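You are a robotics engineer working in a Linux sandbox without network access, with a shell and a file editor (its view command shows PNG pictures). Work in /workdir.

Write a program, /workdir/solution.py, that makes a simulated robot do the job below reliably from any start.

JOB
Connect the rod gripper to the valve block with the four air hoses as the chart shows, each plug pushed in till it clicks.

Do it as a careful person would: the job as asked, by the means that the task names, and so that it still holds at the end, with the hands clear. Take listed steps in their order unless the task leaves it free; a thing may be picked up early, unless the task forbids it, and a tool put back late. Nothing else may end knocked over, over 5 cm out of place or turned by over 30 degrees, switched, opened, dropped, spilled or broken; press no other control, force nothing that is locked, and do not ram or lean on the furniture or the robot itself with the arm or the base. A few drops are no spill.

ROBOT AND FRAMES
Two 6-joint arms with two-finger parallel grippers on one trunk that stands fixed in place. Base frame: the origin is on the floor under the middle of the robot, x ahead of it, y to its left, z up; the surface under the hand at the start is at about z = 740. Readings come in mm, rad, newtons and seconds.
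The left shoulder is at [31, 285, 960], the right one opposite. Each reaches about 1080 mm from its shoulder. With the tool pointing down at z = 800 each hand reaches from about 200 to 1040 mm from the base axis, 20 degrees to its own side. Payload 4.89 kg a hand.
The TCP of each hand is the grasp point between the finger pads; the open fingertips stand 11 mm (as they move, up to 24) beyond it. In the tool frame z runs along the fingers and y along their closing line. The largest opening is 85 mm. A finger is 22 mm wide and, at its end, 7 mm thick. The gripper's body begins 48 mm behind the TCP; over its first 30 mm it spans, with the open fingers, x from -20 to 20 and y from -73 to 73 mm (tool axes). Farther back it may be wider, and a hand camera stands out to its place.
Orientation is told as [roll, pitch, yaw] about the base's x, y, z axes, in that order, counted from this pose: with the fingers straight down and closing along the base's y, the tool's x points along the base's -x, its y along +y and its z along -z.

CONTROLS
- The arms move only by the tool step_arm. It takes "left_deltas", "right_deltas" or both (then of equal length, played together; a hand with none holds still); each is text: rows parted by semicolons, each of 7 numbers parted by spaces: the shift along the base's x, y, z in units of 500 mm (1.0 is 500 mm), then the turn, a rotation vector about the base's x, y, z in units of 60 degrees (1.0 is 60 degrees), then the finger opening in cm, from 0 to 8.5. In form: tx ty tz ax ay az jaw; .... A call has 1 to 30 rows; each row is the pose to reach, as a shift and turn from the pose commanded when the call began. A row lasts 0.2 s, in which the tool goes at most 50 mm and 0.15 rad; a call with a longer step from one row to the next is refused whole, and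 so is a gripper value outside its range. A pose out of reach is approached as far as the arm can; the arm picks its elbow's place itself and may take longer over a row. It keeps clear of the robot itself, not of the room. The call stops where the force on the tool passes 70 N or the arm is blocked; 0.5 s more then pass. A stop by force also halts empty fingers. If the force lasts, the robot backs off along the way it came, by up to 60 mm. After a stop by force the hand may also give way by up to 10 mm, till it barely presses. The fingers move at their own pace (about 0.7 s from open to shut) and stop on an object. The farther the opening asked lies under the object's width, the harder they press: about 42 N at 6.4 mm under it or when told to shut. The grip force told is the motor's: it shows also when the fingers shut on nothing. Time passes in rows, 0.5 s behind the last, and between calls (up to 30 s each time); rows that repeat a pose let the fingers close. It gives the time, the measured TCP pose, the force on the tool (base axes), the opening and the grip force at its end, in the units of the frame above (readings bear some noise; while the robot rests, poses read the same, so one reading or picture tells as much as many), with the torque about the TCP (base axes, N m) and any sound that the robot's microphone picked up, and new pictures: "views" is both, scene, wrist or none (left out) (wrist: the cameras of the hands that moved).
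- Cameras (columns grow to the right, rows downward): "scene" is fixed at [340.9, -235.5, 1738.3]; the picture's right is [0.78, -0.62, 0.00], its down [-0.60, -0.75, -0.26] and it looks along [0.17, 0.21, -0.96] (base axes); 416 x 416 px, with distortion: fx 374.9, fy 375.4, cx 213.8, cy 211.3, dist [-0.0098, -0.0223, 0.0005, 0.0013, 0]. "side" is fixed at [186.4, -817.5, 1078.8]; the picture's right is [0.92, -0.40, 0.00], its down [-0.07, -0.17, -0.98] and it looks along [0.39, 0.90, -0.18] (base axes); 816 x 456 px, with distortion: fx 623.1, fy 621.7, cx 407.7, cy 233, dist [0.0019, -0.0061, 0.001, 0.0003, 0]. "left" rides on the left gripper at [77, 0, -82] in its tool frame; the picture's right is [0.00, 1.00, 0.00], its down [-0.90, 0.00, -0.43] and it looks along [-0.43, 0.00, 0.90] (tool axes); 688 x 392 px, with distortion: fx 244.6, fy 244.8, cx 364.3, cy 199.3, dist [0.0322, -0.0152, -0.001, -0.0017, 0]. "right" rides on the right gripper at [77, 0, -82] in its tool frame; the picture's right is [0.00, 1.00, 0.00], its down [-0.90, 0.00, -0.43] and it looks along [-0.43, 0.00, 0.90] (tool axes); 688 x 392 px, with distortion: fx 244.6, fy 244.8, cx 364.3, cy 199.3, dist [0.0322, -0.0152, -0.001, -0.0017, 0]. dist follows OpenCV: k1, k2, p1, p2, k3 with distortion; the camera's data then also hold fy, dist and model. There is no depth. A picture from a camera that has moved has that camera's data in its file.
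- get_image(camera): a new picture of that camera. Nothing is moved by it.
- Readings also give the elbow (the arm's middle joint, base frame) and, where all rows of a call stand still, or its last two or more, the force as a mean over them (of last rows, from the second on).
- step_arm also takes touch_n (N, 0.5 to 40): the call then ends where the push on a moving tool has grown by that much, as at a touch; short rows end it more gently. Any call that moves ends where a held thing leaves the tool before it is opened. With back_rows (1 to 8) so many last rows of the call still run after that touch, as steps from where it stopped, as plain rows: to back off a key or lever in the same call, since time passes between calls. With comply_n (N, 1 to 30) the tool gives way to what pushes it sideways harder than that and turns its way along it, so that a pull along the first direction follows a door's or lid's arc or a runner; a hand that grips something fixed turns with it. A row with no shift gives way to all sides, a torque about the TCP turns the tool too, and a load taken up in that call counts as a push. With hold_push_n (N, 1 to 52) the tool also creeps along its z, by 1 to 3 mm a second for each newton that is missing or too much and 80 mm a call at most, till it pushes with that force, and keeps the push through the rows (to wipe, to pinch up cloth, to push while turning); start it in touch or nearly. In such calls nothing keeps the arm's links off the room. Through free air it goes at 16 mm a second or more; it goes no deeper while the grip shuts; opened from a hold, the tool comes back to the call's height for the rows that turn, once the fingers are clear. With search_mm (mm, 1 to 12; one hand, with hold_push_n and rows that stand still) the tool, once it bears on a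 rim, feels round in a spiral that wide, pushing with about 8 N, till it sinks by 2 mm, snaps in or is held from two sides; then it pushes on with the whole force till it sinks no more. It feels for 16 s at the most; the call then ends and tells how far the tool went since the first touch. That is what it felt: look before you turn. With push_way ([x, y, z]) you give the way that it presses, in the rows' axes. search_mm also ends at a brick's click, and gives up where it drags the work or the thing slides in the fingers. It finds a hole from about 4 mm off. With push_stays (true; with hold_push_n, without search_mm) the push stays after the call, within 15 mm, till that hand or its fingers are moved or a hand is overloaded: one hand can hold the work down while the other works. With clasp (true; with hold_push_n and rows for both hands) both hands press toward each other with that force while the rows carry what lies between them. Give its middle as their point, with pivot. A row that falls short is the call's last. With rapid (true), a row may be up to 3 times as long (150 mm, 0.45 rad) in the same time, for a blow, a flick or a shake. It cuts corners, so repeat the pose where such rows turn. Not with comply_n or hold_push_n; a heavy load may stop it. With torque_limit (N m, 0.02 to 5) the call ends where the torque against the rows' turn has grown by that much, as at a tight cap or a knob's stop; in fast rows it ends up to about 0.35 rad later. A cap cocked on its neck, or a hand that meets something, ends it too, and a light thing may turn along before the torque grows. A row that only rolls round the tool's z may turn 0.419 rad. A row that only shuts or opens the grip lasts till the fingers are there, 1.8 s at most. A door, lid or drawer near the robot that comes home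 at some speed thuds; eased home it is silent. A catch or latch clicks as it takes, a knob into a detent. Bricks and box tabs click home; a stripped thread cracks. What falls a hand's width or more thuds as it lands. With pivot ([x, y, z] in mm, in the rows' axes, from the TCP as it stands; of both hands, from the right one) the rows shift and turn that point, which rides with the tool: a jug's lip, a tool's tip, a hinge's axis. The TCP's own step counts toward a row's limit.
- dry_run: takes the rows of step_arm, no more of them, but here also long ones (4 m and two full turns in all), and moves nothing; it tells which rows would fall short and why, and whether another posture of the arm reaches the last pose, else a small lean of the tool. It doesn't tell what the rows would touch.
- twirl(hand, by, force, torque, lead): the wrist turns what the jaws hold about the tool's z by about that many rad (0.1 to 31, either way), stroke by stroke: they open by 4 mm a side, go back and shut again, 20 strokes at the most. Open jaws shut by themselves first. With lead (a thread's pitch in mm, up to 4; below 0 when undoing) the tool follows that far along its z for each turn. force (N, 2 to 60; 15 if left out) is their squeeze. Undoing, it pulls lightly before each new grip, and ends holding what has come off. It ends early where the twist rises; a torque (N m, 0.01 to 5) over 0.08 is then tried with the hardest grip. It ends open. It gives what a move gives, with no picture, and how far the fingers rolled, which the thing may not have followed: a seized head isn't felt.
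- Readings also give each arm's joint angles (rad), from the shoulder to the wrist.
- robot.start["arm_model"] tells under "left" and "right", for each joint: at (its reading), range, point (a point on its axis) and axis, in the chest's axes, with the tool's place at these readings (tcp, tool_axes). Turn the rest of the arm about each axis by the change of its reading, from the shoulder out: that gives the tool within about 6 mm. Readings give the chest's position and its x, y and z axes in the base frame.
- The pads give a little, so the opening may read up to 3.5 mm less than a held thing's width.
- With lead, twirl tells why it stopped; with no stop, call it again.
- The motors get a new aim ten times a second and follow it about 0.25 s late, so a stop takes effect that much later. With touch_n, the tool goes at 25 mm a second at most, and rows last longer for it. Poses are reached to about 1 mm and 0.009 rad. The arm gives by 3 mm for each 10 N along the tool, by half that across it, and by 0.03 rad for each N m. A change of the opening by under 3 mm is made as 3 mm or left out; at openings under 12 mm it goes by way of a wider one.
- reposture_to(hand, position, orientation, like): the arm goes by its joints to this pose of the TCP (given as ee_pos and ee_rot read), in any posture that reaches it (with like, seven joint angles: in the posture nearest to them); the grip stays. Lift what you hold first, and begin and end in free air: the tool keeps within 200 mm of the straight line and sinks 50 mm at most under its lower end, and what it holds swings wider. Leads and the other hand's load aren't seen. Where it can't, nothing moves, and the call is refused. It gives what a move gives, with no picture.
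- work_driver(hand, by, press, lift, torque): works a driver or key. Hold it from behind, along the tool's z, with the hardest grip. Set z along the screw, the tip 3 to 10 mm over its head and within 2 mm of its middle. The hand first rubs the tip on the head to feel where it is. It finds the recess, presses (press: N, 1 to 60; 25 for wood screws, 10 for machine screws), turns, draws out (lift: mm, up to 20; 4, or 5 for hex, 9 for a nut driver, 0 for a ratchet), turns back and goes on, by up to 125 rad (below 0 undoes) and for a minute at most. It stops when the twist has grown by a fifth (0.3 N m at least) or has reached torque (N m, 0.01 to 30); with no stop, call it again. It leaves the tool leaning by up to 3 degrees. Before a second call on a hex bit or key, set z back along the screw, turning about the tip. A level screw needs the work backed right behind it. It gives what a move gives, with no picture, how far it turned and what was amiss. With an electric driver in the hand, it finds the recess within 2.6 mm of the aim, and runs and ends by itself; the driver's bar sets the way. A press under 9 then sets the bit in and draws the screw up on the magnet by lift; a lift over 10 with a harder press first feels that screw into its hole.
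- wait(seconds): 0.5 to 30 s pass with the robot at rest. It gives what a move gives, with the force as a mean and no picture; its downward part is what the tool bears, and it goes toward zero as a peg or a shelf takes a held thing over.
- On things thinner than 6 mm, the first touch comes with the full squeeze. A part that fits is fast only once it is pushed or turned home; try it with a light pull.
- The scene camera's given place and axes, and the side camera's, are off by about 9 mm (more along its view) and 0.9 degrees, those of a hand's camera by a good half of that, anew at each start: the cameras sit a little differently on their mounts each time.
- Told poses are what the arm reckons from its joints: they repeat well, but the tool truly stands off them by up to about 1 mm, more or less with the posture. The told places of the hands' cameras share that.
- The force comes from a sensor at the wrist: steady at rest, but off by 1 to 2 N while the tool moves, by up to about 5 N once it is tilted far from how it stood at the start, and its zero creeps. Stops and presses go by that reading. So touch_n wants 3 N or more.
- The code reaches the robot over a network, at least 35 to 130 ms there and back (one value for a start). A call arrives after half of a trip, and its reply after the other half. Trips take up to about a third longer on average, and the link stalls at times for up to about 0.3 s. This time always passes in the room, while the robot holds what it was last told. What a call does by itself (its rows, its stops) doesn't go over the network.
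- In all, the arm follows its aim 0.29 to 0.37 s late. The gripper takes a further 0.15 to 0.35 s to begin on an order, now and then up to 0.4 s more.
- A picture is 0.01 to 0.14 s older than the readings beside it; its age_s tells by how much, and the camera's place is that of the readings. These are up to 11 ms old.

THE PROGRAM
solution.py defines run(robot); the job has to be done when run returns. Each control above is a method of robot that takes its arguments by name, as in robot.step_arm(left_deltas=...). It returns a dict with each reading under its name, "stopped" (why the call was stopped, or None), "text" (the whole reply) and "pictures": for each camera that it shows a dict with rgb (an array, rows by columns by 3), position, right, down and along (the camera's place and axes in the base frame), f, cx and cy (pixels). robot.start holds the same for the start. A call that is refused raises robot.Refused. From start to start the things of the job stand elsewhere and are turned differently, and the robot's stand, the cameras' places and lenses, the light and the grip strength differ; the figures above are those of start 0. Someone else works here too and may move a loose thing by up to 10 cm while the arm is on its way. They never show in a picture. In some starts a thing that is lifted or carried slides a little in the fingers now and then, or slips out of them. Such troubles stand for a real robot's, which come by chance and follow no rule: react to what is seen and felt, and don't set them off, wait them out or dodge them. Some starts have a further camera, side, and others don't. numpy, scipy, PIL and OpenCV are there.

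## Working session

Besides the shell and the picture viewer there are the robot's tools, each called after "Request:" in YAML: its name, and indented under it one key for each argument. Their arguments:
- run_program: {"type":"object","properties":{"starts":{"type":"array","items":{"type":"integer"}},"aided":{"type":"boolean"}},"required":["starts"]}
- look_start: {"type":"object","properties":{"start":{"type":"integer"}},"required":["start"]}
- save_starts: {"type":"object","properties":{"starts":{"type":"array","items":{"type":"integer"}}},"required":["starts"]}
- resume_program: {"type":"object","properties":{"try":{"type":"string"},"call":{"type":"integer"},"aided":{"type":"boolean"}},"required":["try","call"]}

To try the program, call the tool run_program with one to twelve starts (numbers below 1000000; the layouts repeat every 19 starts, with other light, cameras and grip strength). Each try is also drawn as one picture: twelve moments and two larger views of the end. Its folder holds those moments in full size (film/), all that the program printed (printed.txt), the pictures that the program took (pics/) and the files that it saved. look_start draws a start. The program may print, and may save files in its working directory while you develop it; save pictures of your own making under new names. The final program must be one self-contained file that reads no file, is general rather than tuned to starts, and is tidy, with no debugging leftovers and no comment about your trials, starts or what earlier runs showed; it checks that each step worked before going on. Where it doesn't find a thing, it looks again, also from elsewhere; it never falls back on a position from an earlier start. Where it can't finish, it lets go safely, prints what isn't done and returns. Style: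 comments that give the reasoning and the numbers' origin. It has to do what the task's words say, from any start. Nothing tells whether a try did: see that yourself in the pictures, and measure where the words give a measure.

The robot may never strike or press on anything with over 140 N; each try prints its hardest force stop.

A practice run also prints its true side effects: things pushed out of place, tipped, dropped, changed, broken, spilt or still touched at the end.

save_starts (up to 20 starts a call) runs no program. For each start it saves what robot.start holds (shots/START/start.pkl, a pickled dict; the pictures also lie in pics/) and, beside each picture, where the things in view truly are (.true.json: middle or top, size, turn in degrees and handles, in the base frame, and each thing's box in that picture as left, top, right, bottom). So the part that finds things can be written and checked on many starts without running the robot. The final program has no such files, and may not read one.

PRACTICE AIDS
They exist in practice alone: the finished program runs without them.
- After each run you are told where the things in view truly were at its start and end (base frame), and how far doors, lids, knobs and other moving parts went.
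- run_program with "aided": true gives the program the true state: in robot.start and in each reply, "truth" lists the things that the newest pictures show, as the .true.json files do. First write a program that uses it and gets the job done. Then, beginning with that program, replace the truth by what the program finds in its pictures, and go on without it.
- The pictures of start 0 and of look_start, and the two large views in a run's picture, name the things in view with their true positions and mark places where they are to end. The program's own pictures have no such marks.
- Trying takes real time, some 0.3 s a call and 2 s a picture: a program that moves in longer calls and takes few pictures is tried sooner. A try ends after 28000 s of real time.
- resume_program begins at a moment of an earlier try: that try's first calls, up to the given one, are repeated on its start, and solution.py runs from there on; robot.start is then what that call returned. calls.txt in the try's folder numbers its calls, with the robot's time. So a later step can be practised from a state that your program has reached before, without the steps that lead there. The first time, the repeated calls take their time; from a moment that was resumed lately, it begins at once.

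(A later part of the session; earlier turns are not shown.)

View /workdir/v/a.png

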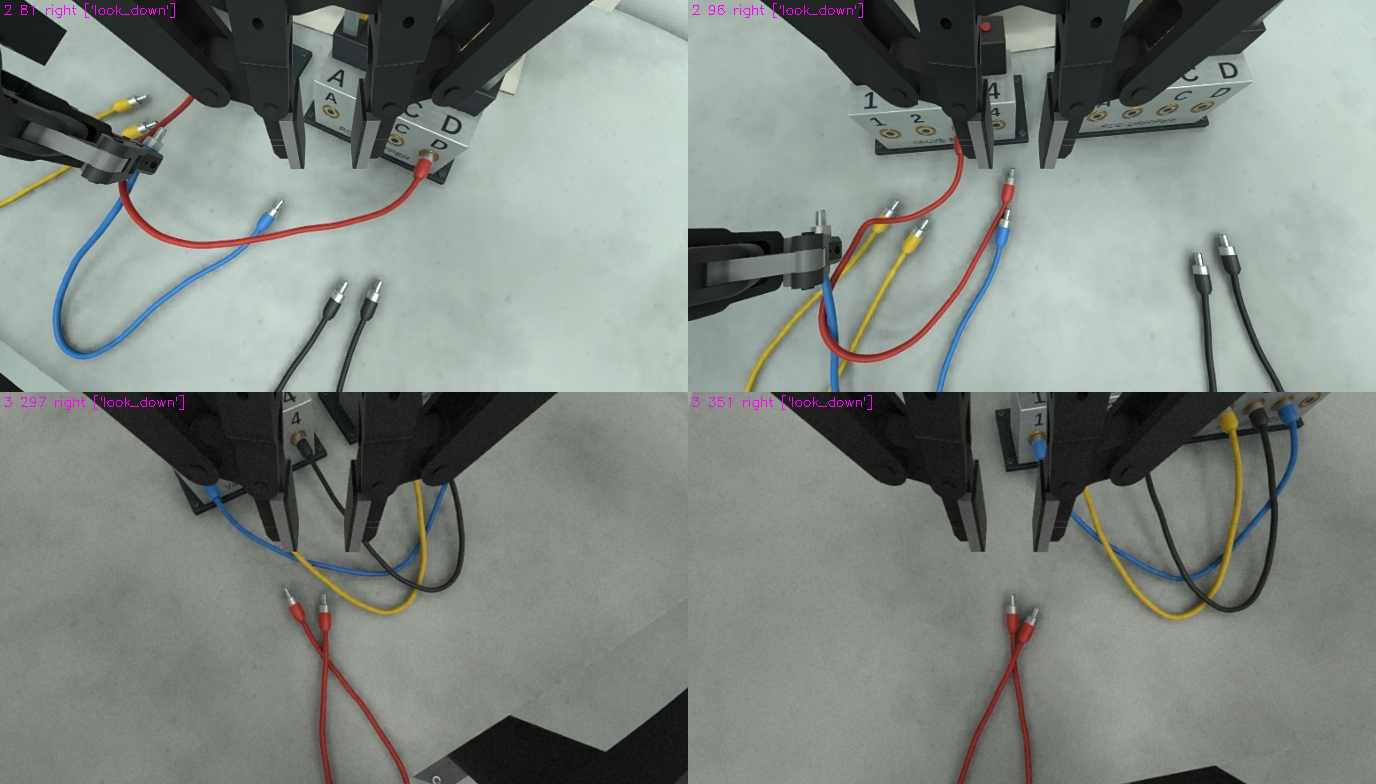

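```bash
cd /workdir && ls && wc -l src/*.py && cat src/base.py
```

```text
__pycache__
an.py
ba0.pkl
ba0.py
build.sh
cal.pkl
face.pkl
fing.py
inh.pkl
inh.py
inh2.py
inh3.py
inh4.py
inh5.py
inh6.py
inh7.py
lay.py
lib0.py
lm.py
mont.py
pics
q1.py
q2.py
q3.py
q4.py
q5.py
q6.py
rect0.py
runs
shots
solution.py
src
src_v1
src_v2
src_v3
st.py
start0
strips.pkl
t1.py
t2.py
t3.py
t4.py
t5.py
t6.py
t7.py
t8.py
tr.py
v
  265 src/base.py
   90 src/calib.py
   75 src/chart.py
   61 src/dev.py
   47 src/exp1.py
   64 src/exp2.py
  210 src/hoses.py
   40 src/shapes.py
  543 src/work.py
 1395 total
import functools
import itertools

import cv2
import numpy as np
from scipy import ndimage, optimize
from scipy.spatial.transform import Rotation

# ---------------------------------------------------------------- sizes (mm)
TABLE = 740.0           # from the job sheet; every pick feels for the real height
PORT_HEIGHT = 45.0      # port axes over the table, measured in the hand cameras
PORT_PITCH = 38.0       # between neighbouring ports of a block
REACH = 795.0           # upper arm and forearm are 817 together; a straight elbow has no force
UP = np.array([0.0, 0.0, 1.0])
FINGERS_DOWN = np.diag([-1.0, 1.0, -1.0])


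class Trouble(Exception):
    """A step failed in a way that ends the work."""


def heading(yaw):
    """Level unit vector; angles are in degrees throughout."""
    return np.array([np.cos(np.radians(yaw)), np.sin(np.radians(yaw)), 0.0])


def tool_axes(yaw, tilt, roll=0.0):
    """Fingers down, tilted `tilt` toward `yaw`, and rolled about that heading."""
    turn = Rotation.from_euler("yxz", [-tilt, roll, yaw], degrees=True)
    return turn.as_matrix() @ FINGERS_DOWN


# -------------------------------------------------------------------- pictures
class View:
    """A hand camera's picture, with the pose that the tool had. The camera's
    pose follows from the tool's, so that what is seen is true to the fingers."""

    def __init__(self, picture, tool, camera):
        # The grey room (the brighter half) and the dark fingers (the darkest tenth)
        # show the camera's colour cast; they are mapped to 1 and 0.2 in every channel.
        raw = picture["rgb"].astype(np.float32)
        light = raw.sum(2)
        grey = np.median(raw[light >= np.median(light)], axis=0)
        dark = np.median(raw[light <= np.percentile(light, 10)], axis=0)
        self.rgb = np.maximum(0.2 + 0.8 * (raw - dark) / np.maximum(grey - dark, 1), 0.02)
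        self.focal = np.array([picture["f"], picture.get("fy", picture["f"])])
        self.centre = np.array([picture["cx"], picture["cy"]])
        self.dist = np.array(picture.get("dist", np.zeros(5)), float)
        self.tool = tool
        self.mount(camera)

    def mount(self, camera):
        """`camera` is its (place, axes) in the tool's frame."""
        self.at, self.axes = self.from_tool(camera[0]), self.tool[1] @ camera[1]

    def from_tool(self, points):
        return self.tool[0] + np.asarray(points) @ self.tool[1].T

    def project(self, points):
        q = (np.asarray(points) - self.at) @ self.axes
        depth = np.maximum(q[..., 2], 1e-3)
        x, y = np.clip(q[..., 0] / depth, -9, 9), np.clip(q[..., 1] / depth, -9, 9)
        k1, k2, p1, p2, k3 = self.dist
        # The lens polynomial only holds within the picture (r^2 < 3.2).
        r2 = np.minimum(x * x + y * y, 3.2)
        gain = 1 + r2 * (k1 + r2 * (k2 + r2 * k3))
        bent = np.stack([x * gain + 2 * p1 * x * y + p2 * (r2 + 2 * x * x),
                         y * gain + 2 * p2 * x * y + p1 * (r2 + 2 * y * y)], -1)
        return bent * self.focal + self.centre

    def rays(self, pixels):
        matrix = np.array([[self.focal[0], 0, self.centre[0]],
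                           [0, self.focal[1], self.centre[1]], [0, 0, 1]])
        flat = cv2.undistortPoints(np.reshape(pixels, (-1, 1, 2)).astype(float), matrix, self.dist)[:, 0]
        return np.column_stack([flat, np.ones(len(flat))]) @ self.axes.T

    def sample(self, image, points, outside=np.nan):
        """Values of `image` (laid out like the picture) at points in space."""
        return pick(image, self.project(points), outside)


def pick(image, pixels, outside=np.nan):
    """Bilinear samples of a float32 image at (column, row) places."""
    flat = pixels.reshape(-1, 2).astype(np.float32)
    wide = np.pad(flat, ((0, -len(flat) % 1024), (0, 0))).reshape(-1, 1024, 2)
    got = cv2.remap(image, wide, None, cv2.INTER_LINEAR, borderValue=(outside,) * 4)
    return got.reshape((-1,) + image.shape[2:])[:len(flat)].reshape(pixels.shape[:-1] + image.shape[2:])


# ------------------------------------------------------------------------ arms
class Hand:
    def __init__(self, name, side, start):
        self.name, self.side = name, side
        self.read(start)
        self.aim = (self.at, self.axes)
        self.jaw = min(85.0, self.gap)
        self.holding = False
        self.tip = None         # of the held plug, in the tool's frame
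        self.shoulder = start["chest position"] + np.dot(start["arm_model"][name]["point"][0], start["chest axes"])
        told = start["pictures"][name]
        self.camera = (self.axes.T @ (told["position"] - self.at),
                       self.axes.T @ np.column_stack([told[k] for k in ("right", "down", "along")]))

    def read(self, reply):
        self.at = np.array(reply[self.name + "_ee_pos"], float)
        self.axes = Rotation.from_euler("xyz", reply[self.name + "_ee_rot"]).as_matrix() @ FINGERS_DOWN
        self.gap = reply[self.name + "_finger_gap"]
        self.torque = np.array(reply[self.name + "_torque"], float)
        self.force = np.array(reply.get(self.name + "_mean force", reply[self.name + "_ft_force"]), float)

    def from_tool(self, points):
        return self.at + np.asarray(points) @ self.axes.T

    def stretch(self, at, axes):
        """From the shoulder to the forearm's end in such a pose. By the arm's model the wrist lies 242
        behind the TCP, 133 beside the arm's plane and 100 beyond the forearm."""
        x, y, z = (at - 242 * axes[:, 2] - self.shoulder).T
        return np.hypot(np.sqrt(np.maximum(x * x + y * y - 133 ** 2, 0)) - 100, z)

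    def reaches(self, at, axes):
        # The wrist rolls 175 degrees either way from the arm's plane, which lies up to 15 outside the bearing.
        x, y, _ = at - self.shoulder
        roll = np.degrees(np.arctan2(-axes[1, 0], -axes[0, 0]) - np.arctan2(y, x))
        return self.stretch(at, axes) < REACH and abs(roll - 12 * self.side) < 160

    def rows(self, at, axes, count, rest):
        shift = (at - self.aim[0]) / 500
        turn = Rotation.from_matrix(axes @ self.aim[1].T).as_rotvec(degrees=True) / 60
        parts = [k / count for k in range(1, count + 1)] + [1.0] * rest
        return ";".join(" ".join("%.5f" % v for v in (*shift * p, *turn * p, self.jaw / 10)) for p in parts)


class Arms:
    """Straight moves to absolute poses. Rows count from the commanded pose,
    which is tracked here so that small following errors don't add up."""

    def __init__(self, robot):
        self.robot = robot
        self.left, self.right = Hand("left", 1, robot.start), Hand("right", -1, robot.start)
        self.hands = (self.left, self.right)
        self.heard = ""

    def move(self, goals, step=45.0, rest=0, **options):
        """Take each hand in `goals` to its (place, axes); returns why it stopped, or None."""
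        goals = {h: (np.array(at, float), h.aim[1] if axes is None else axes) for h, (at, axes) in goals.items()}
        count = 1
        for hand, (at, axes) in goals.items():
            turn = Rotation.from_matrix(axes @ hand.aim[1].T).magnitude()
            count = max(count, int(np.linalg.norm(at - hand.aim[0]) / step) + 1, int(turn / 0.14) + 1)
        count = min(count, 30 - rest)
        reply = self.robot.step_arm(**{h.name + "_deltas": h.rows(*goal, count, rest)
                                       for h, goal in goals.items()}, **options)
        self.heard += reply.get("heard") or ""
        for hand in self.hands:
            hand.read(reply)
            hand.holding = hand.holding and hand.gap > 3
        stopped = reply["stopped"]
        for hand, (at, axes) in goals.items():
            # After a stop, or at the end of its reach, the arm counts on from where it is.
            # Under load it gives by 0.3 mm for each newton, which is no falling short.
            short = (np.linalg.norm(hand.at - at) > 8 + 0.4 * np.linalg.norm(hand.force)
                     or Rotation.from_matrix(axes @ hand.axes.T).magnitude() > 0.1)
            hand.aim = (hand.at, hand.axes) if reply["stopped"] or short else (at, axes)
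            stopped = stopped or ("fell short" if short else None)
        if "left the tool" in (stopped or ""):
            # The way is still free; who needs the thing finds the hand empty.
            return self.move(goals, step=step, rest=rest, **options)
        return stopped

    def other(self, hand):
        return self.right if hand is self.left else self.left

    def look(self, hand):
        reply = self.robot.get_image(camera=hand.name)
        self.heard += reply.get("heard") or ""
        return View(reply["pictures"][hand.name], (hand.at, hand.axes), hand.camera)


# ---------------------------------------------------------------------- blocks
class Block:
    """A row of four ports. `centre` lies on the face, `yaw` points into it;
    ports count from the robot's left."""

    def __init__(self, centre, yaw):
        self.centre, self.yaw = np.array(centre, float), float(yaw)

    def point(self, inward, left, up):
        inward, left, up = (np.asarray(v, float)[..., None] for v in (inward, left, up))
        return self.centre + inward * heading(self.yaw) + left * heading(self.yaw + 90) + up * UP

    def local(self, points):
        return (points - self.centre) @ np.column_stack([heading(self.yaw), heading(self.yaw + 90), UP])

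    def port(self, index):
        return self.point(0, (1.5 - index) * PORT_PITCH, 0)


def port_likeness(view, image, places):
    """How much each place looks like a port that faces the robot: a dark hole
    (radius 4) in a grey field, within a closed brass ring (radius 9)."""
    turn = np.radians(np.arange(0, 360, 45))
    circle = np.column_stack([0 * turn, np.cos(turn), np.sin(turn)])
    hole, ring, field = (view.sample(image, places[..., None, :] + r * circle) for r in (1.5, 9.0, 13.5))
    light = field[..., 0].mean(-1) + 0.02
    brass = ((ring[..., 0] - ring[..., 2]) - (field[..., 0] - field[..., 2])) / light[..., None]
    dark = np.minimum(ring[..., 0], field[..., 0]).min(-1) / light - hole[..., 0].mean(-1) / light
    return np.nan_to_num(np.sqrt(np.maximum(np.sort(brass, -1)[..., 1], 0) * np.maximum(dark, 0)))


def find_blocks(view):
    """Rows of four ports in a view, as (score, block), the best two."""
    cell = 1.5
    xs, ys = np.arange(450, 950, cell), np.arange(-500, 600, cell)
    image = cv2.GaussianBlur(view.rgb, (0, 0), 0.5)
    grid = np.stack(np.broadcast_arrays(xs[:, None], ys, TABLE + PORT_HEIGHT), -1)
    # Only places with some brass nearby are worth the full test.
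    warm = cv2.dilate(image[..., 0] - image[..., 2], np.ones((21, 21)))
    worth = view.sample(warm, grid, 0) > 0.08
    like = np.zeros(worth.shape, np.float32)
    like[worth] = port_likeness(view, image, grid[worth])
    like = cv2.dilate(like, np.ones((3, 3)))
    yaws = np.arange(-30, 30.1, 1.5)
    scores = []
    for yaw in yaws:
        four = np.array([ndimage.shift(like, np.round((k - 1.5) * PORT_PITCH / cell * heading(yaw + 90)[:2]), order=0)
                         for k in range(4)])
        scores.append(cv2.blur(four.min(0) + four.mean(0), (3, 3)) / 2)
    scores = np.array(scores)
    found = []
    for _ in range(2):
        k, i, j = np.unravel_index(scores.argmax(), scores.shape)
        found.append((float(scores[k, i, j]), Block(grid[i, j], yaws[k])))
        scores[:, np.linalg.norm(grid - grid[i, j], axis=-1) < 4 * PORT_PITCH] = 0
    return found


def port_pixel(view, block, index, reach):
    """Where the picture shows a port's hole, within `reach` mm of where it is expected; or None."""
    cell = 0.25
    def square(half):
        return np.meshgrid(*[np.arange(-half, half + cell / 2, cell)] * 2)
    left, up = square(12 + reach)
    middle = (1.5 - index) * PORT_PITCH
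    patch = view.sample(view.rgb, block.point(0, middle + left, up))
    if np.isnan(patch).any():
        return None
    # In red light brass is as bright as the face, which leaves only the flat hole;
    # the raised ring would shift with the angle of view.
    radius = np.hypot(*square(12))
    hole = cv2.GaussianBlur((radius > 4).astype(np.float32), (0, 0), 0.5 / cell)
    ring = cv2.GaussianBlur((abs(radius - 9) < 1.55).astype(np.float32), (0, 0), 0.5 / cell)
    inner = slice(int(5 / cell), -int(5 / cell))
    holes = cv2.matchTemplate(patch[inner, inner, 0].copy(), hole[inner, inner].copy(), cv2.TM_CCOEFF_NORMED)
    rings = cv2.matchTemplate(patch[..., 0] - patch[..., 2], ring, cv2.TM_CCOEFF_NORMED)
    i, j = np.unravel_index(np.where(rings > 0.45, holes, 0).argmax(), holes.shape)
    if holes[i, j] < 0.8 or rings[i, j] <= 0.45 or not (0 < i < len(holes) - 1 and 0 < j < len(holes) - 1):
        return None
    up, left = (np.array([i + peak(holes[i - 1:i + 2, j]), j + peak(holes[i, j - 1:j + 2])]) * cell - reach)
    return view.project(block.point(0, middle + left, up))


def peak(three):
    """Offset of the top of the parabola through three neighbouring values."""
    a, b, c = three
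    return float(np.clip(0.5 * (a - c) / min(a - 2 * b + c, -1e-9), -1, 1))
```

```bash
cd /workdir && cat src/work.py
```

```text
# --------------------------------------------------------------------- the job
GRIP_TILT = 7.0         # keeps the hand's body off the valves, with both ends of the pads on the plug
GRIP_BACK = 11.5        # pads' middle behind the plug's: 8 mm are left to the block when it is home
TIP_DROP = 25.2         # the fingertips' lowest edge under the TCP at that tilt
HIGH = TABLE + 190      # TCP height that clears the blocks' tops (152) with the fingertips
CARRY = TABLE + 92      # TCP height that takes the fingertips over seated plugs (52)
SEATED = 12.5           # the tip's depth in a port when it is home
STIFFNESS = 2.9         # N for each mm that the arm is held back


def grip_pose(spot, tilt=GRIP_TILT):
    """The hand's pose with the fingertips on the table and `spot` (a place and heading) between the pads."""
    axes = tool_axes(spot.yaw, tilt)
    return np.array([*(spot.centre - (TIP_DROP - PLUG_RADIUS) * axes[:, 2])[:2], TABLE + TIP_DROP]), axes


def camera_over(hand, point, yaw, tilt):
    """The hand's pose at travelling height with its camera right above `point`."""
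    axes = tool_axes(yaw, tilt)
    return np.array([*(point - axes @ hand.camera[0])[:2], HIGH]), axes


def sleeve_of(plug, left=0.0):
    return Plug(plug.point(-GRIP_BACK, left), plug.yaw)


class Job:
    def __init__(self, robot):
        self.arms = Arms(robot)
        self.blocks = {}        # hand: the block on its side
        self.labels = []        # the marks over each block's ports
        self.middle = None      # a Block midway between the two
        self.ports = {}         # colour: {hand: port index}
        self.seated = set()     # (colour, hand)
        self.missed = []        # places where the fingers came down in vain

    # ------------------------------------------------------------- getting about
    def go(self, hand, at, axes=None, **options):
        return self.arms.move({hand: (at, axes)}, **options)

    def rise(self, hand, height):
        if hand.aim[0][2] < height - 5:
            self.go(hand, [*hand.aim[0][:2], height], step=12 if hand.holding else 45)

    def draw_back(self, hand):
        """Take a held plug to where it passes in front of the blocks and the seated plugs."""
        excess = self.middle.local(hand.aim[0])[0] + 70
        if excess > 10:
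            self.go(hand, hand.aim[0] - excess * heading(self.middle.yaw), step=15)

    def give_way(self, hand, at, axes, spare=0):
        """Take `hand` to its own side, so that the other hand can take this pose. A nearly shut
        hand is 110 wide; its camera stands out by 105 and is 70 wide. 20 more keep them apart."""
        gap = max(55, hand.side * (axes @ [105, 0, -100])[1] + 35) + (75 if hand.holding else 170)
        upright = tool_axes(self.middle.yaw, GRIP_TILT)
        if hand.side * (hand.aim[0][1] - at[1]) > gap + 105 * abs(hand.aim[1][1, 0]):
            return
        self.rise(hand, CARRY if hand.holding else HIGH)
        if hand.holding:
            self.draw_back(hand)
        place = hand.aim[0].copy()
        place[0] = min(place[0], self.middle.centre[0] - 60)
        place[1] = hand.side * max(hand.side * place[1], hand.side * at[1] + gap + 5 + spare)
        self.go(hand, place, upright, step=18 if hand.holding else 45)

    def travel(self, hand, at, axes, spare=0):
        """Take an empty hand to a pose in free air, over everything on the way; whether it got there."""
        self.give_way(self.arms.other(hand), at, axes, spare)
        self.rise(hand, HIGH)
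        if at[2] < HIGH and self.go(hand, [*at[:2], HIGH], axes):
            return False
        return not self.go(hand, at, axes, rest=2)

    def obstacles(self):
        """The blocks, the plugs seated in them, and the chart."""
        boxes = [solid for block in self.blocks.values() for solid in block_solids(block)]
        boxes.append(self.middle.point(*CHART_BOX.T))
        for colour, hand in self.seated:
            block = self.blocks[hand]
            boxes.append(self.port(colour, hand) - block.centre + block.point(*box([-31, 0], [-7, 7], [-7, 7]).T))
        return boxes

    def port(self, colour, hand):
        return self.blocks[hand].port(self.ports[colour][hand])

    def can_take(self, hand, at, axes, gap):
        return not touches(self.obstacles(), at, axes, gap) and hand.reaches(at, axes)

    # ------------------------------------------------------------------ looking
    def find_the_blocks(self):
        arms = self.arms
        first = {hand: View(arms.robot.start["pictures"][hand.name], (hand.at, hand.axes), hand.camera)
                 for hand in arms.hands}
        # Places about the middle of the arms' reach from which the whole table shows.
        for x, shift in ((400, 0), (430, 110), (430, -110), (330, 50), (520, -50)):
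            arms.move({hand: ([x, shift + hand.side * 200, 1010], tool_axes(0, 30)) for hand in arms.hands}, rest=2)
            views = {hand: arms.look(hand) for hand in arms.hands}
            found = []
            for hand, view in views.items():
                hand.camera = roughly_mounted(hand.camera, [first[hand], view], hand.gap)
                view.mount(hand.camera)
                found += find_blocks(view)
            found = [block for score, block in sorted(found, key=lambda entry: -entry[0]) if score > 0.09]
            found = found[:1] + [b for b in found if np.linalg.norm(b.centre - found[0].centre) > 150][:1]
            if len(found) == 2 and self.measure(sorted(found, key=lambda b: -b.centre[1]), views):
                return
        raise Trouble("the two blocks were not found")

    def measure(self, blocks, survey):
        """Each hand measures the block on its side, and its own camera with it."""
        arms = self.arms
        views = {hand: [survey[hand]] for hand in arms.hands}
        for inward, out, up, yaw, tilt in ((-110, 20, 120, 0, 35), (-60, 50, 70, -15, 35),
                                           (-75, 10, 60, 0, 20), (-130, 10, 75, 0, 30)):
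            arms.move({hand: (block.point(inward, hand.side * out, up), tool_axes(block.yaw + hand.side * yaw, tilt))
                       for hand, block in zip(arms.hands, blocks)}, rest=2)
            for hand in arms.hands:
                views[hand].append(arms.look(hand))
        fits = [calibrate(hand.camera, views[hand], block, hand.gap) for hand, block in zip(arms.hands, blocks)]
        if None in fits:
            return False
        for hand, (camera, block) in zip(arms.hands, fits):
            hand.camera, self.blocks[hand] = camera, block
        left, right = self.blocks.values()
        self.middle = Block((left.centre + right.centre) / 2, (left.yaw + right.yaw) / 2)
        self.labels = [port_labels(views[hand][1:], self.blocks[hand]) for hand in arms.hands]
        return all(labels is not None for labels in self.labels)

    def read_chart(self):
        """Look at the chart from below the fingers, till two views read alike."""
        arms = self.arms
        readings = []
        for inward, left, up, tilt in ((-10, 0, 345, 44), (-40, 80, 330, 50), (-40, -80, 330, 50), (10, 0, 310, 55)):
            arms.move({hand: (self.middle.point(inward, left + hand.side * 125, up), tool_axes(self.middle.yaw, tilt))
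                       for hand in arms.hands}, rest=2)
            for hand in arms.hands:
                marks = chart_marks(arms.look(hand), self.middle)
                reading = None if marks is None else match_marks(marks, self.labels)
                if reading and reading in readings:
                    self.ports = {colour: dict(zip(arms.hands, ports)) for colour, ports in reading.items()}
                    return
                readings.append(reading)
        raise Trouble("the chart could not be read")

    def ground(self, hand, centre, half):
        """A map from a new picture, with everything of known shape marked as hiding the table."""
        other = self.arms.other(hand)
        solids = gripper_solids(hand.at, hand.axes, hand.gap)[:4] + gripper_solids(other.at, other.axes, other.gap)
        solids += [h.from_tool(box([-35, 20], [-9, 9], [8, 35])) for h in self.arms.hands if h.holding]
        return Map(self.arms.look(hand), self.middle.point(*TABLE_TOP.T), solids + self.obstacles(), centre, half)

    def overview(self, inward=-80, left=0, spread=160):
        """The loose plugs by colour as both hands see them from high up, each with its hose and its fingers' play."""
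        arms = self.arms
        for hand in arms.hands:
            self.rise(hand, HIGH)
            hand.jaw = 85
        arms.move({hand: (self.middle.point(inward, left + hand.side * spread, 195), tool_axes(self.middle.yaw, -20))
                   for hand in arms.hands}, rest=2)
        found = {colour: [] for colour in self.ports if self.loose(colour)}
        for hand in arms.hands:
            ground = self.ground(hand, hand.at, 420)
            for colour in found:
                for plug in ground.plugs[colour]:
                    plug.hose = trace(ground, colour, plug)
                    plug.play = finger_slots(ground, sleeve_of(plug), PLUG_RADIUS)[0]
                    # Of two sightings the one from more nearly above is the truer.
                    plug.score -= 2e-4 * np.linalg.norm((plug.centre - ground.eye)[:2])
                    found[colour].append(plug)
        return {colour: distinct(plugs)[:self.loose(colour)] for colour, plugs in found.items()}

    def all_clear(self, colour, plugs):
        return len(plugs) == self.loose(colour) and plugs[-1].score > CLEAR_FIT - 0.04

    def search(self, colour, seen):
        """The loose plugs of a hose, looked for from further places till they show clearly."""
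        for place in ((-10, 0, 300), (-170, 0, 130), (-60, -130, 130), (-60, 130, 130)):
            if self.all_clear(colour, seen):
                break
            seen = distinct(seen + self.overview(*place)[colour])[:self.loose(colour)]
        return seen

    def look_down(self, hand, colour, guess):
        """The map from right above a plug, where heights can't mislead, and the plug in it; or None."""
        for _ in range(3):
            # Leaning back shows the most of the hose, and leaning forward reaches farthest.
            for looking, tilt, back in ((hand, -12, 35), (hand, 8, 70), (self.arms.other(hand), -12, 35)):
                at, axes = camera_over(looking, guess.point(-back), np.clip(guess.yaw, -50, 50), tilt)
                if not looking.holding and looking.reaches(at, axes):
                    break
            else:
                return None
            looking.jaw = 24
            self.travel(looking, at, axes, spare=30)
            ground = self.ground(looking, guess.point(-35), 230)
            def off(plug):
                return np.linalg.norm(plug.centre - guess.centre)
            # Nearness to the expected place tells the plug from its twin. There even a poor fit
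            # will do, as of a plug under another hose; a bare table fits to 0.
            there = fit_plug(ground, colour, ground.unknown(colour), guess, [(3, 12), (1.2, 4)])
            plug = max(ground.plugs[colour] + [there], key=lambda p: p.score - 0.004 * min(off(p), 60))
            if (off(plug) < 8 and plug.score > 0.3) or (off(plug) < 80 and plug.score > CLEAR_FIT):
                return ground, plug
            if plug.score < 0.55:
                return None
            guess = plug
        return None

    def check_ports(self):
        """Look down on the ports. A plug that has clicked counts only while it stands home;
        one that sticks in its port without being home is put in anew."""
        arms = self.arms
        arms.heard = ""
        for hand in arms.hands:
            self.rise(hand, HIGH)
            hand.jaw = 24
        arms.move({hand: camera_over(hand, block.point(-20, 0, 0), block.yaw, -12)
                   for hand, block in self.blocks.items()}, rest=2)
        stuck = []
        for hand, block in self.blocks.items():
            ground = Map(arms.look(hand), self.middle.point(*TABLE_TOP.T), [], block.centre, 110, block.centre[2])
            for colour in COLOURS:
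                home = Plug(self.port(colour, hand) + (SEATED - PLUG_HALF) * heading(block.yaw), block.yaw)
                plug = fit_plug(ground, colour, ground.unknown(colour), home, [(9, 6), (3, 6), (1, 3)])
                inward, left, _ = block.local(plug.centre) - block.local(home.centre)
                self.note("port", colour, hand.name, (colour, hand) in self.seated, plug.score, inward, left)
                if plug.score < 0.4 or inward < -3.5:
                    self.seated.discard((colour, hand))
                if (colour, hand) not in self.seated and plug.score > 0.6 and abs(left) < 3:
                    stuck.append((colour, hand, SEATED + inward))
        for colour, hand, depth in stuck:
            at, axes = grip_pose(Plug([-GRIP_BACK, 0, LYING], 0))
            hand.tip, hand.jaw = ([PLUG_HALF, 0, LYING] - at) @ axes, 24
            at, axes = self.port_pose(hand, colour, (depth, 0, 0))
            if self.travel(hand, at, axes) and self.shut(hand, at, axes, 2 * PLUG_RADIUS):
                self.go(hand, *self.port_pose(hand, colour, (-10, 0, 0)), step=3)
                self.plug_in(hand, colour)

    # ----------------------------------------------------------------- handling
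    def shut(self, hand, at, axes, width):
        """Shut the fingers, and open them again unless they hold something that wide (the pads give by 2)."""
        opening, hand.jaw = hand.jaw, 0
        self.go(hand, at, axes, rest=3)
        hand.holding = width - 2.5 < hand.gap < width + 1.5
        if not hand.holding:
            hand.jaw = opening
            self.go(hand, hand.aim[0], rest=3)
        return hand.holding

    def pinch(self, hand, at, axes, width):
        """Feel for the table and shut the fingers just over it.
        Returns the table's height if they then hold something that wide, else None."""
        self.go(hand, at + 13 * UP, axes, rest=1)
        self.go(hand, at - 4 * UP, axes, step=1.5, touch_n=4)
        felt = hand.at[2]
        # A fingertip on another hose stops 6 mm early.
        if felt < at[2] + 2.5 and self.shut(hand, [*at[:2], felt + 0.7], axes, width):
            return felt - TIP_DROP
        self.note("missed", felt - at[2], hand.gap)
        self.rise(hand, CARRY)
        return None

    def was_missed(self, at):
        return any(np.linalg.norm(at - place) < 5 for place in self.missed[-6:])

    def grasp(self, hand, colour, plug, eye, left, opening):
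        """Take a plug that was seen from `eye`, after a last look from close by; whether the fingers got it."""
        hand.jaw = opening
        at, axes = grip_pose(sleeve_of(plug, left))
        if not self.travel(hand, at + 38 * UP, axes):
            return False
        ground = self.ground(hand, plug.centre, 70)
        near = fit_plug(ground, colour, ground.unknown(colour), plug, [(9, 12), (3, 4), (0.8, 2)])
        # A plug that lies raised seems to be farther off in this flatter view.
        def slant(place):
            return (plug.centre - place)[:2] / (place[2] - LYING)
        parallax, offset = slant(ground.eye) - slant(eye), (near.centre - plug.centre)[:2]
        raised = offset @ parallax / (parallax @ parallax)
        self.note("hover", colour, plug, near, raised, np.linalg.norm(offset - raised * parallax))
        if near.score < 0.6 or raised < -4 or np.linalg.norm(offset - raised * parallax) > 3:
            return False
        raised = raised if raised > 2.5 else 0.0
        near.centre[:2] -= raised * slant(ground.eye)
        table = self.pinch(hand, *grip_pose(sleeve_of(near, left)), 2 * PLUG_RADIUS)
        if table is not None:
            tip = [*near.point(PLUG_HALF)[:2], table + PLUG_RADIUS + raised]
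            hand.tip = (tip - hand.at) @ hand.axes * [1, 0, 1]
            self.note("held", colour, hand, table, hand.gap)
            self.rise(hand, CARRY)
        return table is not None

    def best_shift(self, ground, taken, plug, effort):
        """The shift that takes a plug to open table in front of the blocks, at the least `effort`."""
        shifts = box(np.arange(-120, 21, 5), np.arange(-110, 111, 5), [0])
        room = ground.value(clearance(taken), plug.point(np.arange(-25, 16, 5))[:, None] + shifts).min(0)
        # The hose's loop lies 200 behind its plugs, and has to stay on the table.
        inward = self.middle.local(plug.centre + shifts)[:, 0]
        astray = np.maximum(inward + 75, 0) + np.maximum(-200 - inward, 0)
        return shifts[(8 * np.maximum(30 - room, 0) + 3 * astray + effort(shifts)).argmin()]

    def pull_free(self, hand, colour, ground, plug):
        """Take the hose behind a plug that can't be grasped, and lay it where there is room.
        Returns where the plug is then to be expected."""
        hose = trace(ground, colour, plug)
        choices = []
        for k in range(2, len(hose)):
            # A hose can be pinched from either direction.
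            spot = Plug([*hose[k, :2], TABLE + 3], (hose[k - 2:k + 3, 3].mean() + 90) % 180 - 90)
            play, left, opening = finger_slots(ground, spot, 3)
            at, axes = grip_pose(Plug(spot.point(0, left), spot.yaw))
            if not touches(self.obstacles(), at, axes, opening):
                choices.append((k + 12 * max(2 - play, 0) + 50 * self.was_missed(at), k, at, axes, opening))
        free_hands = [h for h in (hand, self.arms.other(hand)) if not h.holding]
        for (_, k, at, axes, opening), puller in itertools.product(sorted(choices, key=lambda c: c[0])[:4], free_hands):
            if puller.reaches(at, axes):
                break
        else:
            return None
        # The hose itself goes along, so it isn't in its own way.
        rest = ground.taken.copy()
        line = np.round(ground.pixels(np.vstack([plug.point([PLUG_HALF, -12]), hose[:k + 8, :3]]))).astype(np.int32)
        cv2.polylines(rest, [line[:2]], False, 0, 17)
        cv2.polylines(rest, [line[1:]], False, 0, 10)
        grip, grip_axes = grip_pose(sleeve_of(plug))
        def effort(shifts):
            # A plug follows a pull along its hose from any distance, but sideways only on a short end;
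            # and a hose that is bent by less than 50 mm springs back.
            along, across = shifts @ heading(hose[k, 3]), shifts @ heading(hose[k, 3] + 90)
            return (0.5 * abs(along) + 2 * np.maximum(along, 0) + abs(across) * (0.2 + k / 12)
                    + 4 * np.maximum(55 - np.linalg.norm(shifts, axis=1), 0)
                    + 3 * np.maximum(hand.stretch(grip + shifts, grip_axes) - REACH + 30, 0))
        shift = self.best_shift(ground, rest, plug, effort)
        self.note("pull", colour, puller.name, plug, k, opening, shift)
        puller.jaw = opening
        self.give_way(self.arms.other(puller), at + shift, axes)
        if not self.travel(puller, at + 30 * UP, axes) or self.pinch(puller, at, axes, 6) is None:
            self.missed.append(at)
            return plug
        for place in (at + 18 * UP, at + shift + 18 * UP, at + shift + 3 * UP):
            if self.go(puller, place, step=5, touch_n=8):
                break
        self.let_go(puller)
        return Plug(plug.centre + (puller.at - at) * [1, 1, 0], plug.yaw)

    def let_go(self, hand, back=0):
        hand.jaw, hand.holding = hand.gap + 11, False
        self.go(hand, hand.at, rest=3)
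        self.go(hand, hand.at + 45 * UP - back * heading(self.middle.yaw), step=15)

    def fetch(self, hand, colour, guess):
        """Try to get the plug expected at `guess` into the hand."""
        for _ in range(5):
            seen = self.look_down(hand, colour, guess)
            if seen is None:
                return False
            ground, plug = seen
            play, left, opening = finger_slots(ground, sleeve_of(plug), PLUG_RADIUS)
            at, axes = grip_pose(sleeve_of(plug, left))
            self.note("plug", colour, hand.name, plug, play, left, opening)
            if play > 0.4 and not self.was_missed(at) and self.can_take(hand, at, axes, opening):
                if not self.grasp(hand, colour, plug, ground.eye, left, opening):
                    self.missed.append(at)
                elif hand.holding:
                    return True
                guess = plug
            else:
                guess = self.pull_free(hand, colour, ground, plug)
                if guess is None:
                    return False
        return False

    def lay_down(self, hand, colour):
        """Put the held plug down on open table."""
        self.rise(hand, CARRY)
        self.draw_back(hand)
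        at, axes = hand.aim[0], tool_axes(self.middle.yaw, GRIP_TILT)
        self.go(hand, at + 20 * UP, tool_axes(self.middle.yaw, -15), step=15, rest=2)
        ground = self.ground(hand, at, 200)
        # The held hose fills much of this view, and goes along.
        others = ground.taken * (cv2.dilate(ground.masks[colour], np.ones((5, 5))) < 0.5)
        plug = Plug([*(at + GRIP_BACK * heading(self.middle.yaw))[:2], LYING], self.middle.yaw)
        at = at + self.best_shift(ground, others.astype(np.uint8), plug,
                                  lambda shifts: 0.6 * np.linalg.norm(shifts, axis=1) + abs(shifts[:, 1]) * 0.4)
        self.give_way(self.arms.other(hand), at, axes)
        self.go(hand, at, axes, step=15)
        self.go(hand, [*at[:2], TABLE + TIP_DROP + 20], step=12)
        self.go(hand, [*at[:2], TABLE + TIP_DROP + 1], step=2, touch_n=4)
        self.let_go(hand)

    # --------------------------------------------------------------- plugging in
    def port_pose(self, hand, colour, offset, lean=0.0):
        """The hand's pose with the held plug's tip at `offset` (inward, left, up) from its port."""
        block = self.blocks[hand]
        axes = tool_axes(block.yaw, GRIP_TILT + lean)
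        return self.port(colour, hand) - block.centre + block.point(*offset) - axes @ hand.tip, axes

    def depth(self, hand, colour):
        return (hand.from_tool(hand.tip) - self.port(colour, hand)) @ heading(self.blocks[hand].yaw)

    def insert(self, hand, colour):
        """Put the held plug into its port; whether it clicked."""
        def aim(depth, aside, lean=0.0, **options):
            self.go(hand, *self.port_pose(hand, colour, (depth, *aside), lean), **options)
            return hand.gap > 10
        aim(-20, (0, 8), step=15)
        # The port's funnel takes a tip that is 3 mm off. A push bends the hand down, so aim 1 high.
        for up in (1, 4.5, -2.5, 8):
            aside = np.array([0.0, up])
            if not aim(-5, aside, step=8, rest=2):
                return False
            self.note("before", colour, hand)
            zero = hand.force
            # Held back at the rim, this push ends at 20 N, which doesn't shift the plug in the pads.
            aim(7, aside, step=2, rest=2)
            self.note("entered", self.depth(hand, colour), hand.force - zero, hand.torque * 100)
            if self.depth(hand, colour) > 2.5:
                break
        else:
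            aim(-20, aside, step=5)
            return False
        clicks = self.arms.heard.count("snap")
        # The catch takes about 20 N, and the plug slides in the pads from 30 N on. A plug that is
        # cocked in the pads jams; leaning the hand about the tip straightens it.
        for lean in (0, 0, 7, 14, -4):
            felt = self.blocks[hand].local(self.blocks[hand].centre + hand.force - zero)
            aside += np.clip(felt[1:] / STIFFNESS, -2.5, 2.5)
            depth = self.depth(hand, colour)
            if lean:
                aim(depth + 3, aside, lean, step=2)
            held = aim(depth + 34 / STIFFNESS, aside + [0, 0.8], lean, step=2, rest=2)
            self.note("pushed", lean, aside, self.depth(hand, colour), hand.force - zero, hand.torque * 100, "snap" * (self.arms.heard.count("snap") > clicks))
            if self.arms.heard.count("snap") > clicks:
                self.seated.add((colour, hand))
                self.go(hand, hand.at, step=3)
                self.let_go(hand, back=10)
                return True
            if not held:
                break
        aim(-20, aside, lean, step=4)
        return False

    def plug_in(self, hand, colour):
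        if hand.holding and not self.insert(hand, colour) and hand.holding:
            self.lay_down(hand, colour)

    def connect(self, colour, plugs):
        """One go at a hose: take its loose ends in hand, and put them into their ports."""
        arms = self.arms
        hands = [hand for hand in arms.hands if (colour, hand) not in self.seated]
        if len(plugs) == 2:
            # Followed from its left end, a hose that lies in a U turns left, crossed or not.
            def leftness(plug):
                return plug.hose[-1, 3] - plug.hose[0, 3]
            twist = leftness(plugs[0]) - leftness(plugs[1])
            if (twist if abs(twist) > 40 else plugs[0].centre[1] - plugs[1].centre[1]) < 0:
                plugs = plugs[::-1]
        else:
            hands = [max(hands, key=lambda h: h.side * self.middle.local(plugs[0].centre)[1])]
        ends = dict(zip(hands, plugs))
        # The farther hand goes first, since it then gives way toward its own side.
        hands.sort(key=lambda h: h.side * self.middle.local(ends[h].centre)[1])
        # The second round picks up what has slipped out meanwhile.
        for hand in hands * 2:
            if not hand.holding and not self.fetch(hand, colour, ends[hand]):
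                if hand is hands[-1] or arms.other(hand).holding:
                    break
        for hand in arms.hands:
            if not hand.holding:
                continue
            other = arms.other(hand)
            self.draw_back(hand)
            at, axes = self.port_pose(hand, colour, (-40, 0, 28))
            goals = {hand: (at, axes)}
            if other.holding:
                self.draw_back(other)
                beside = self.port_pose(other, colour, (-40, 0, 28))[0]
                beside[1] = at[1] + other.side * max(other.side * (beside[1] - at[1]), 135)
                goals[other] = (beside, axes)
            else:
                self.give_way(other, at, axes)
            arms.move(goals, step=18)
            self.plug_in(hand, colour)

    def loose(self, colour):
        return sum((colour, hand) not in self.seated for hand in self.arms.hands)

    def work(self):
        self.find_the_blocks()
        self.read_chart()
        goes = dict.fromkeys(COLOURS, 0)
        for _ in range(16):
            found = self.overview()
            # Hoses in front of the ports go first, before seated ones hang over them;
            # hemmed-in ones wait till their neighbours are gone.
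            def turn(colour):
                plugs = found[colour]
                if not self.all_clear(colour, plugs):
                    return 700 + 150 * goes[colour]
                aside = abs(np.mean([self.middle.local(plug.centre)[1] for plug in plugs]))
                hemmed = any(plug.play < 0.5 for plug in plugs)
                return aside + 100 * hemmed + 150 * goes[colour] - 300 * (len(plugs) == 1)
            colour = min(found, key=turn)
            goes[colour] += 1
            plugs = self.search(colour, found[colour])
            self.note("hose", colour, *plugs, {c: round(turn(c)) for c in found})
            doubtful = not self.all_clear(colour, plugs)
            if plugs:
                self.connect(colour, plugs)
            # A plug that comes out of its port pops, and one that isn't on the table may stick in it.
            if doubtful or "pop" in self.arms.heard or not self.undone():
                self.check_ports()
            if not self.undone():
                return

    def undone(self):
        return [f"the {colour} hose at the {name}" for colour in COLOURS
                for hand, name in zip(self.arms.hands, ("left block", "right block")) if (colour, hand) not in self.seated]

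    def stand_clear(self):
        """Put down what is still held, and take the hands up and back."""
        for hand in self.arms.hands:
            if hand.holding:
                self.go(hand, [*hand.aim[0][:2], TABLE + TIP_DROP + 1], step=5, touch_n=4)
                self.let_go(hand)
            self.rise(hand, HIGH)
        if self.middle:
            self.arms.move({hand: (self.middle.point(-170, hand.side * 220, 240), tool_axes(self.middle.yaw, 0))
                            for hand in self.arms.hands})

    def note(self, *args):
        pass


def run(robot):
    job = Job(robot)
    try:
        job.work()
    except (Trouble, robot.Refused) as trouble:
        print("Stopped:", trouble)
    job.stand_clear()
    print("Not connected: " + ", ".join(job.undone()) if job.undone() else "All four hoses are connected.")
```

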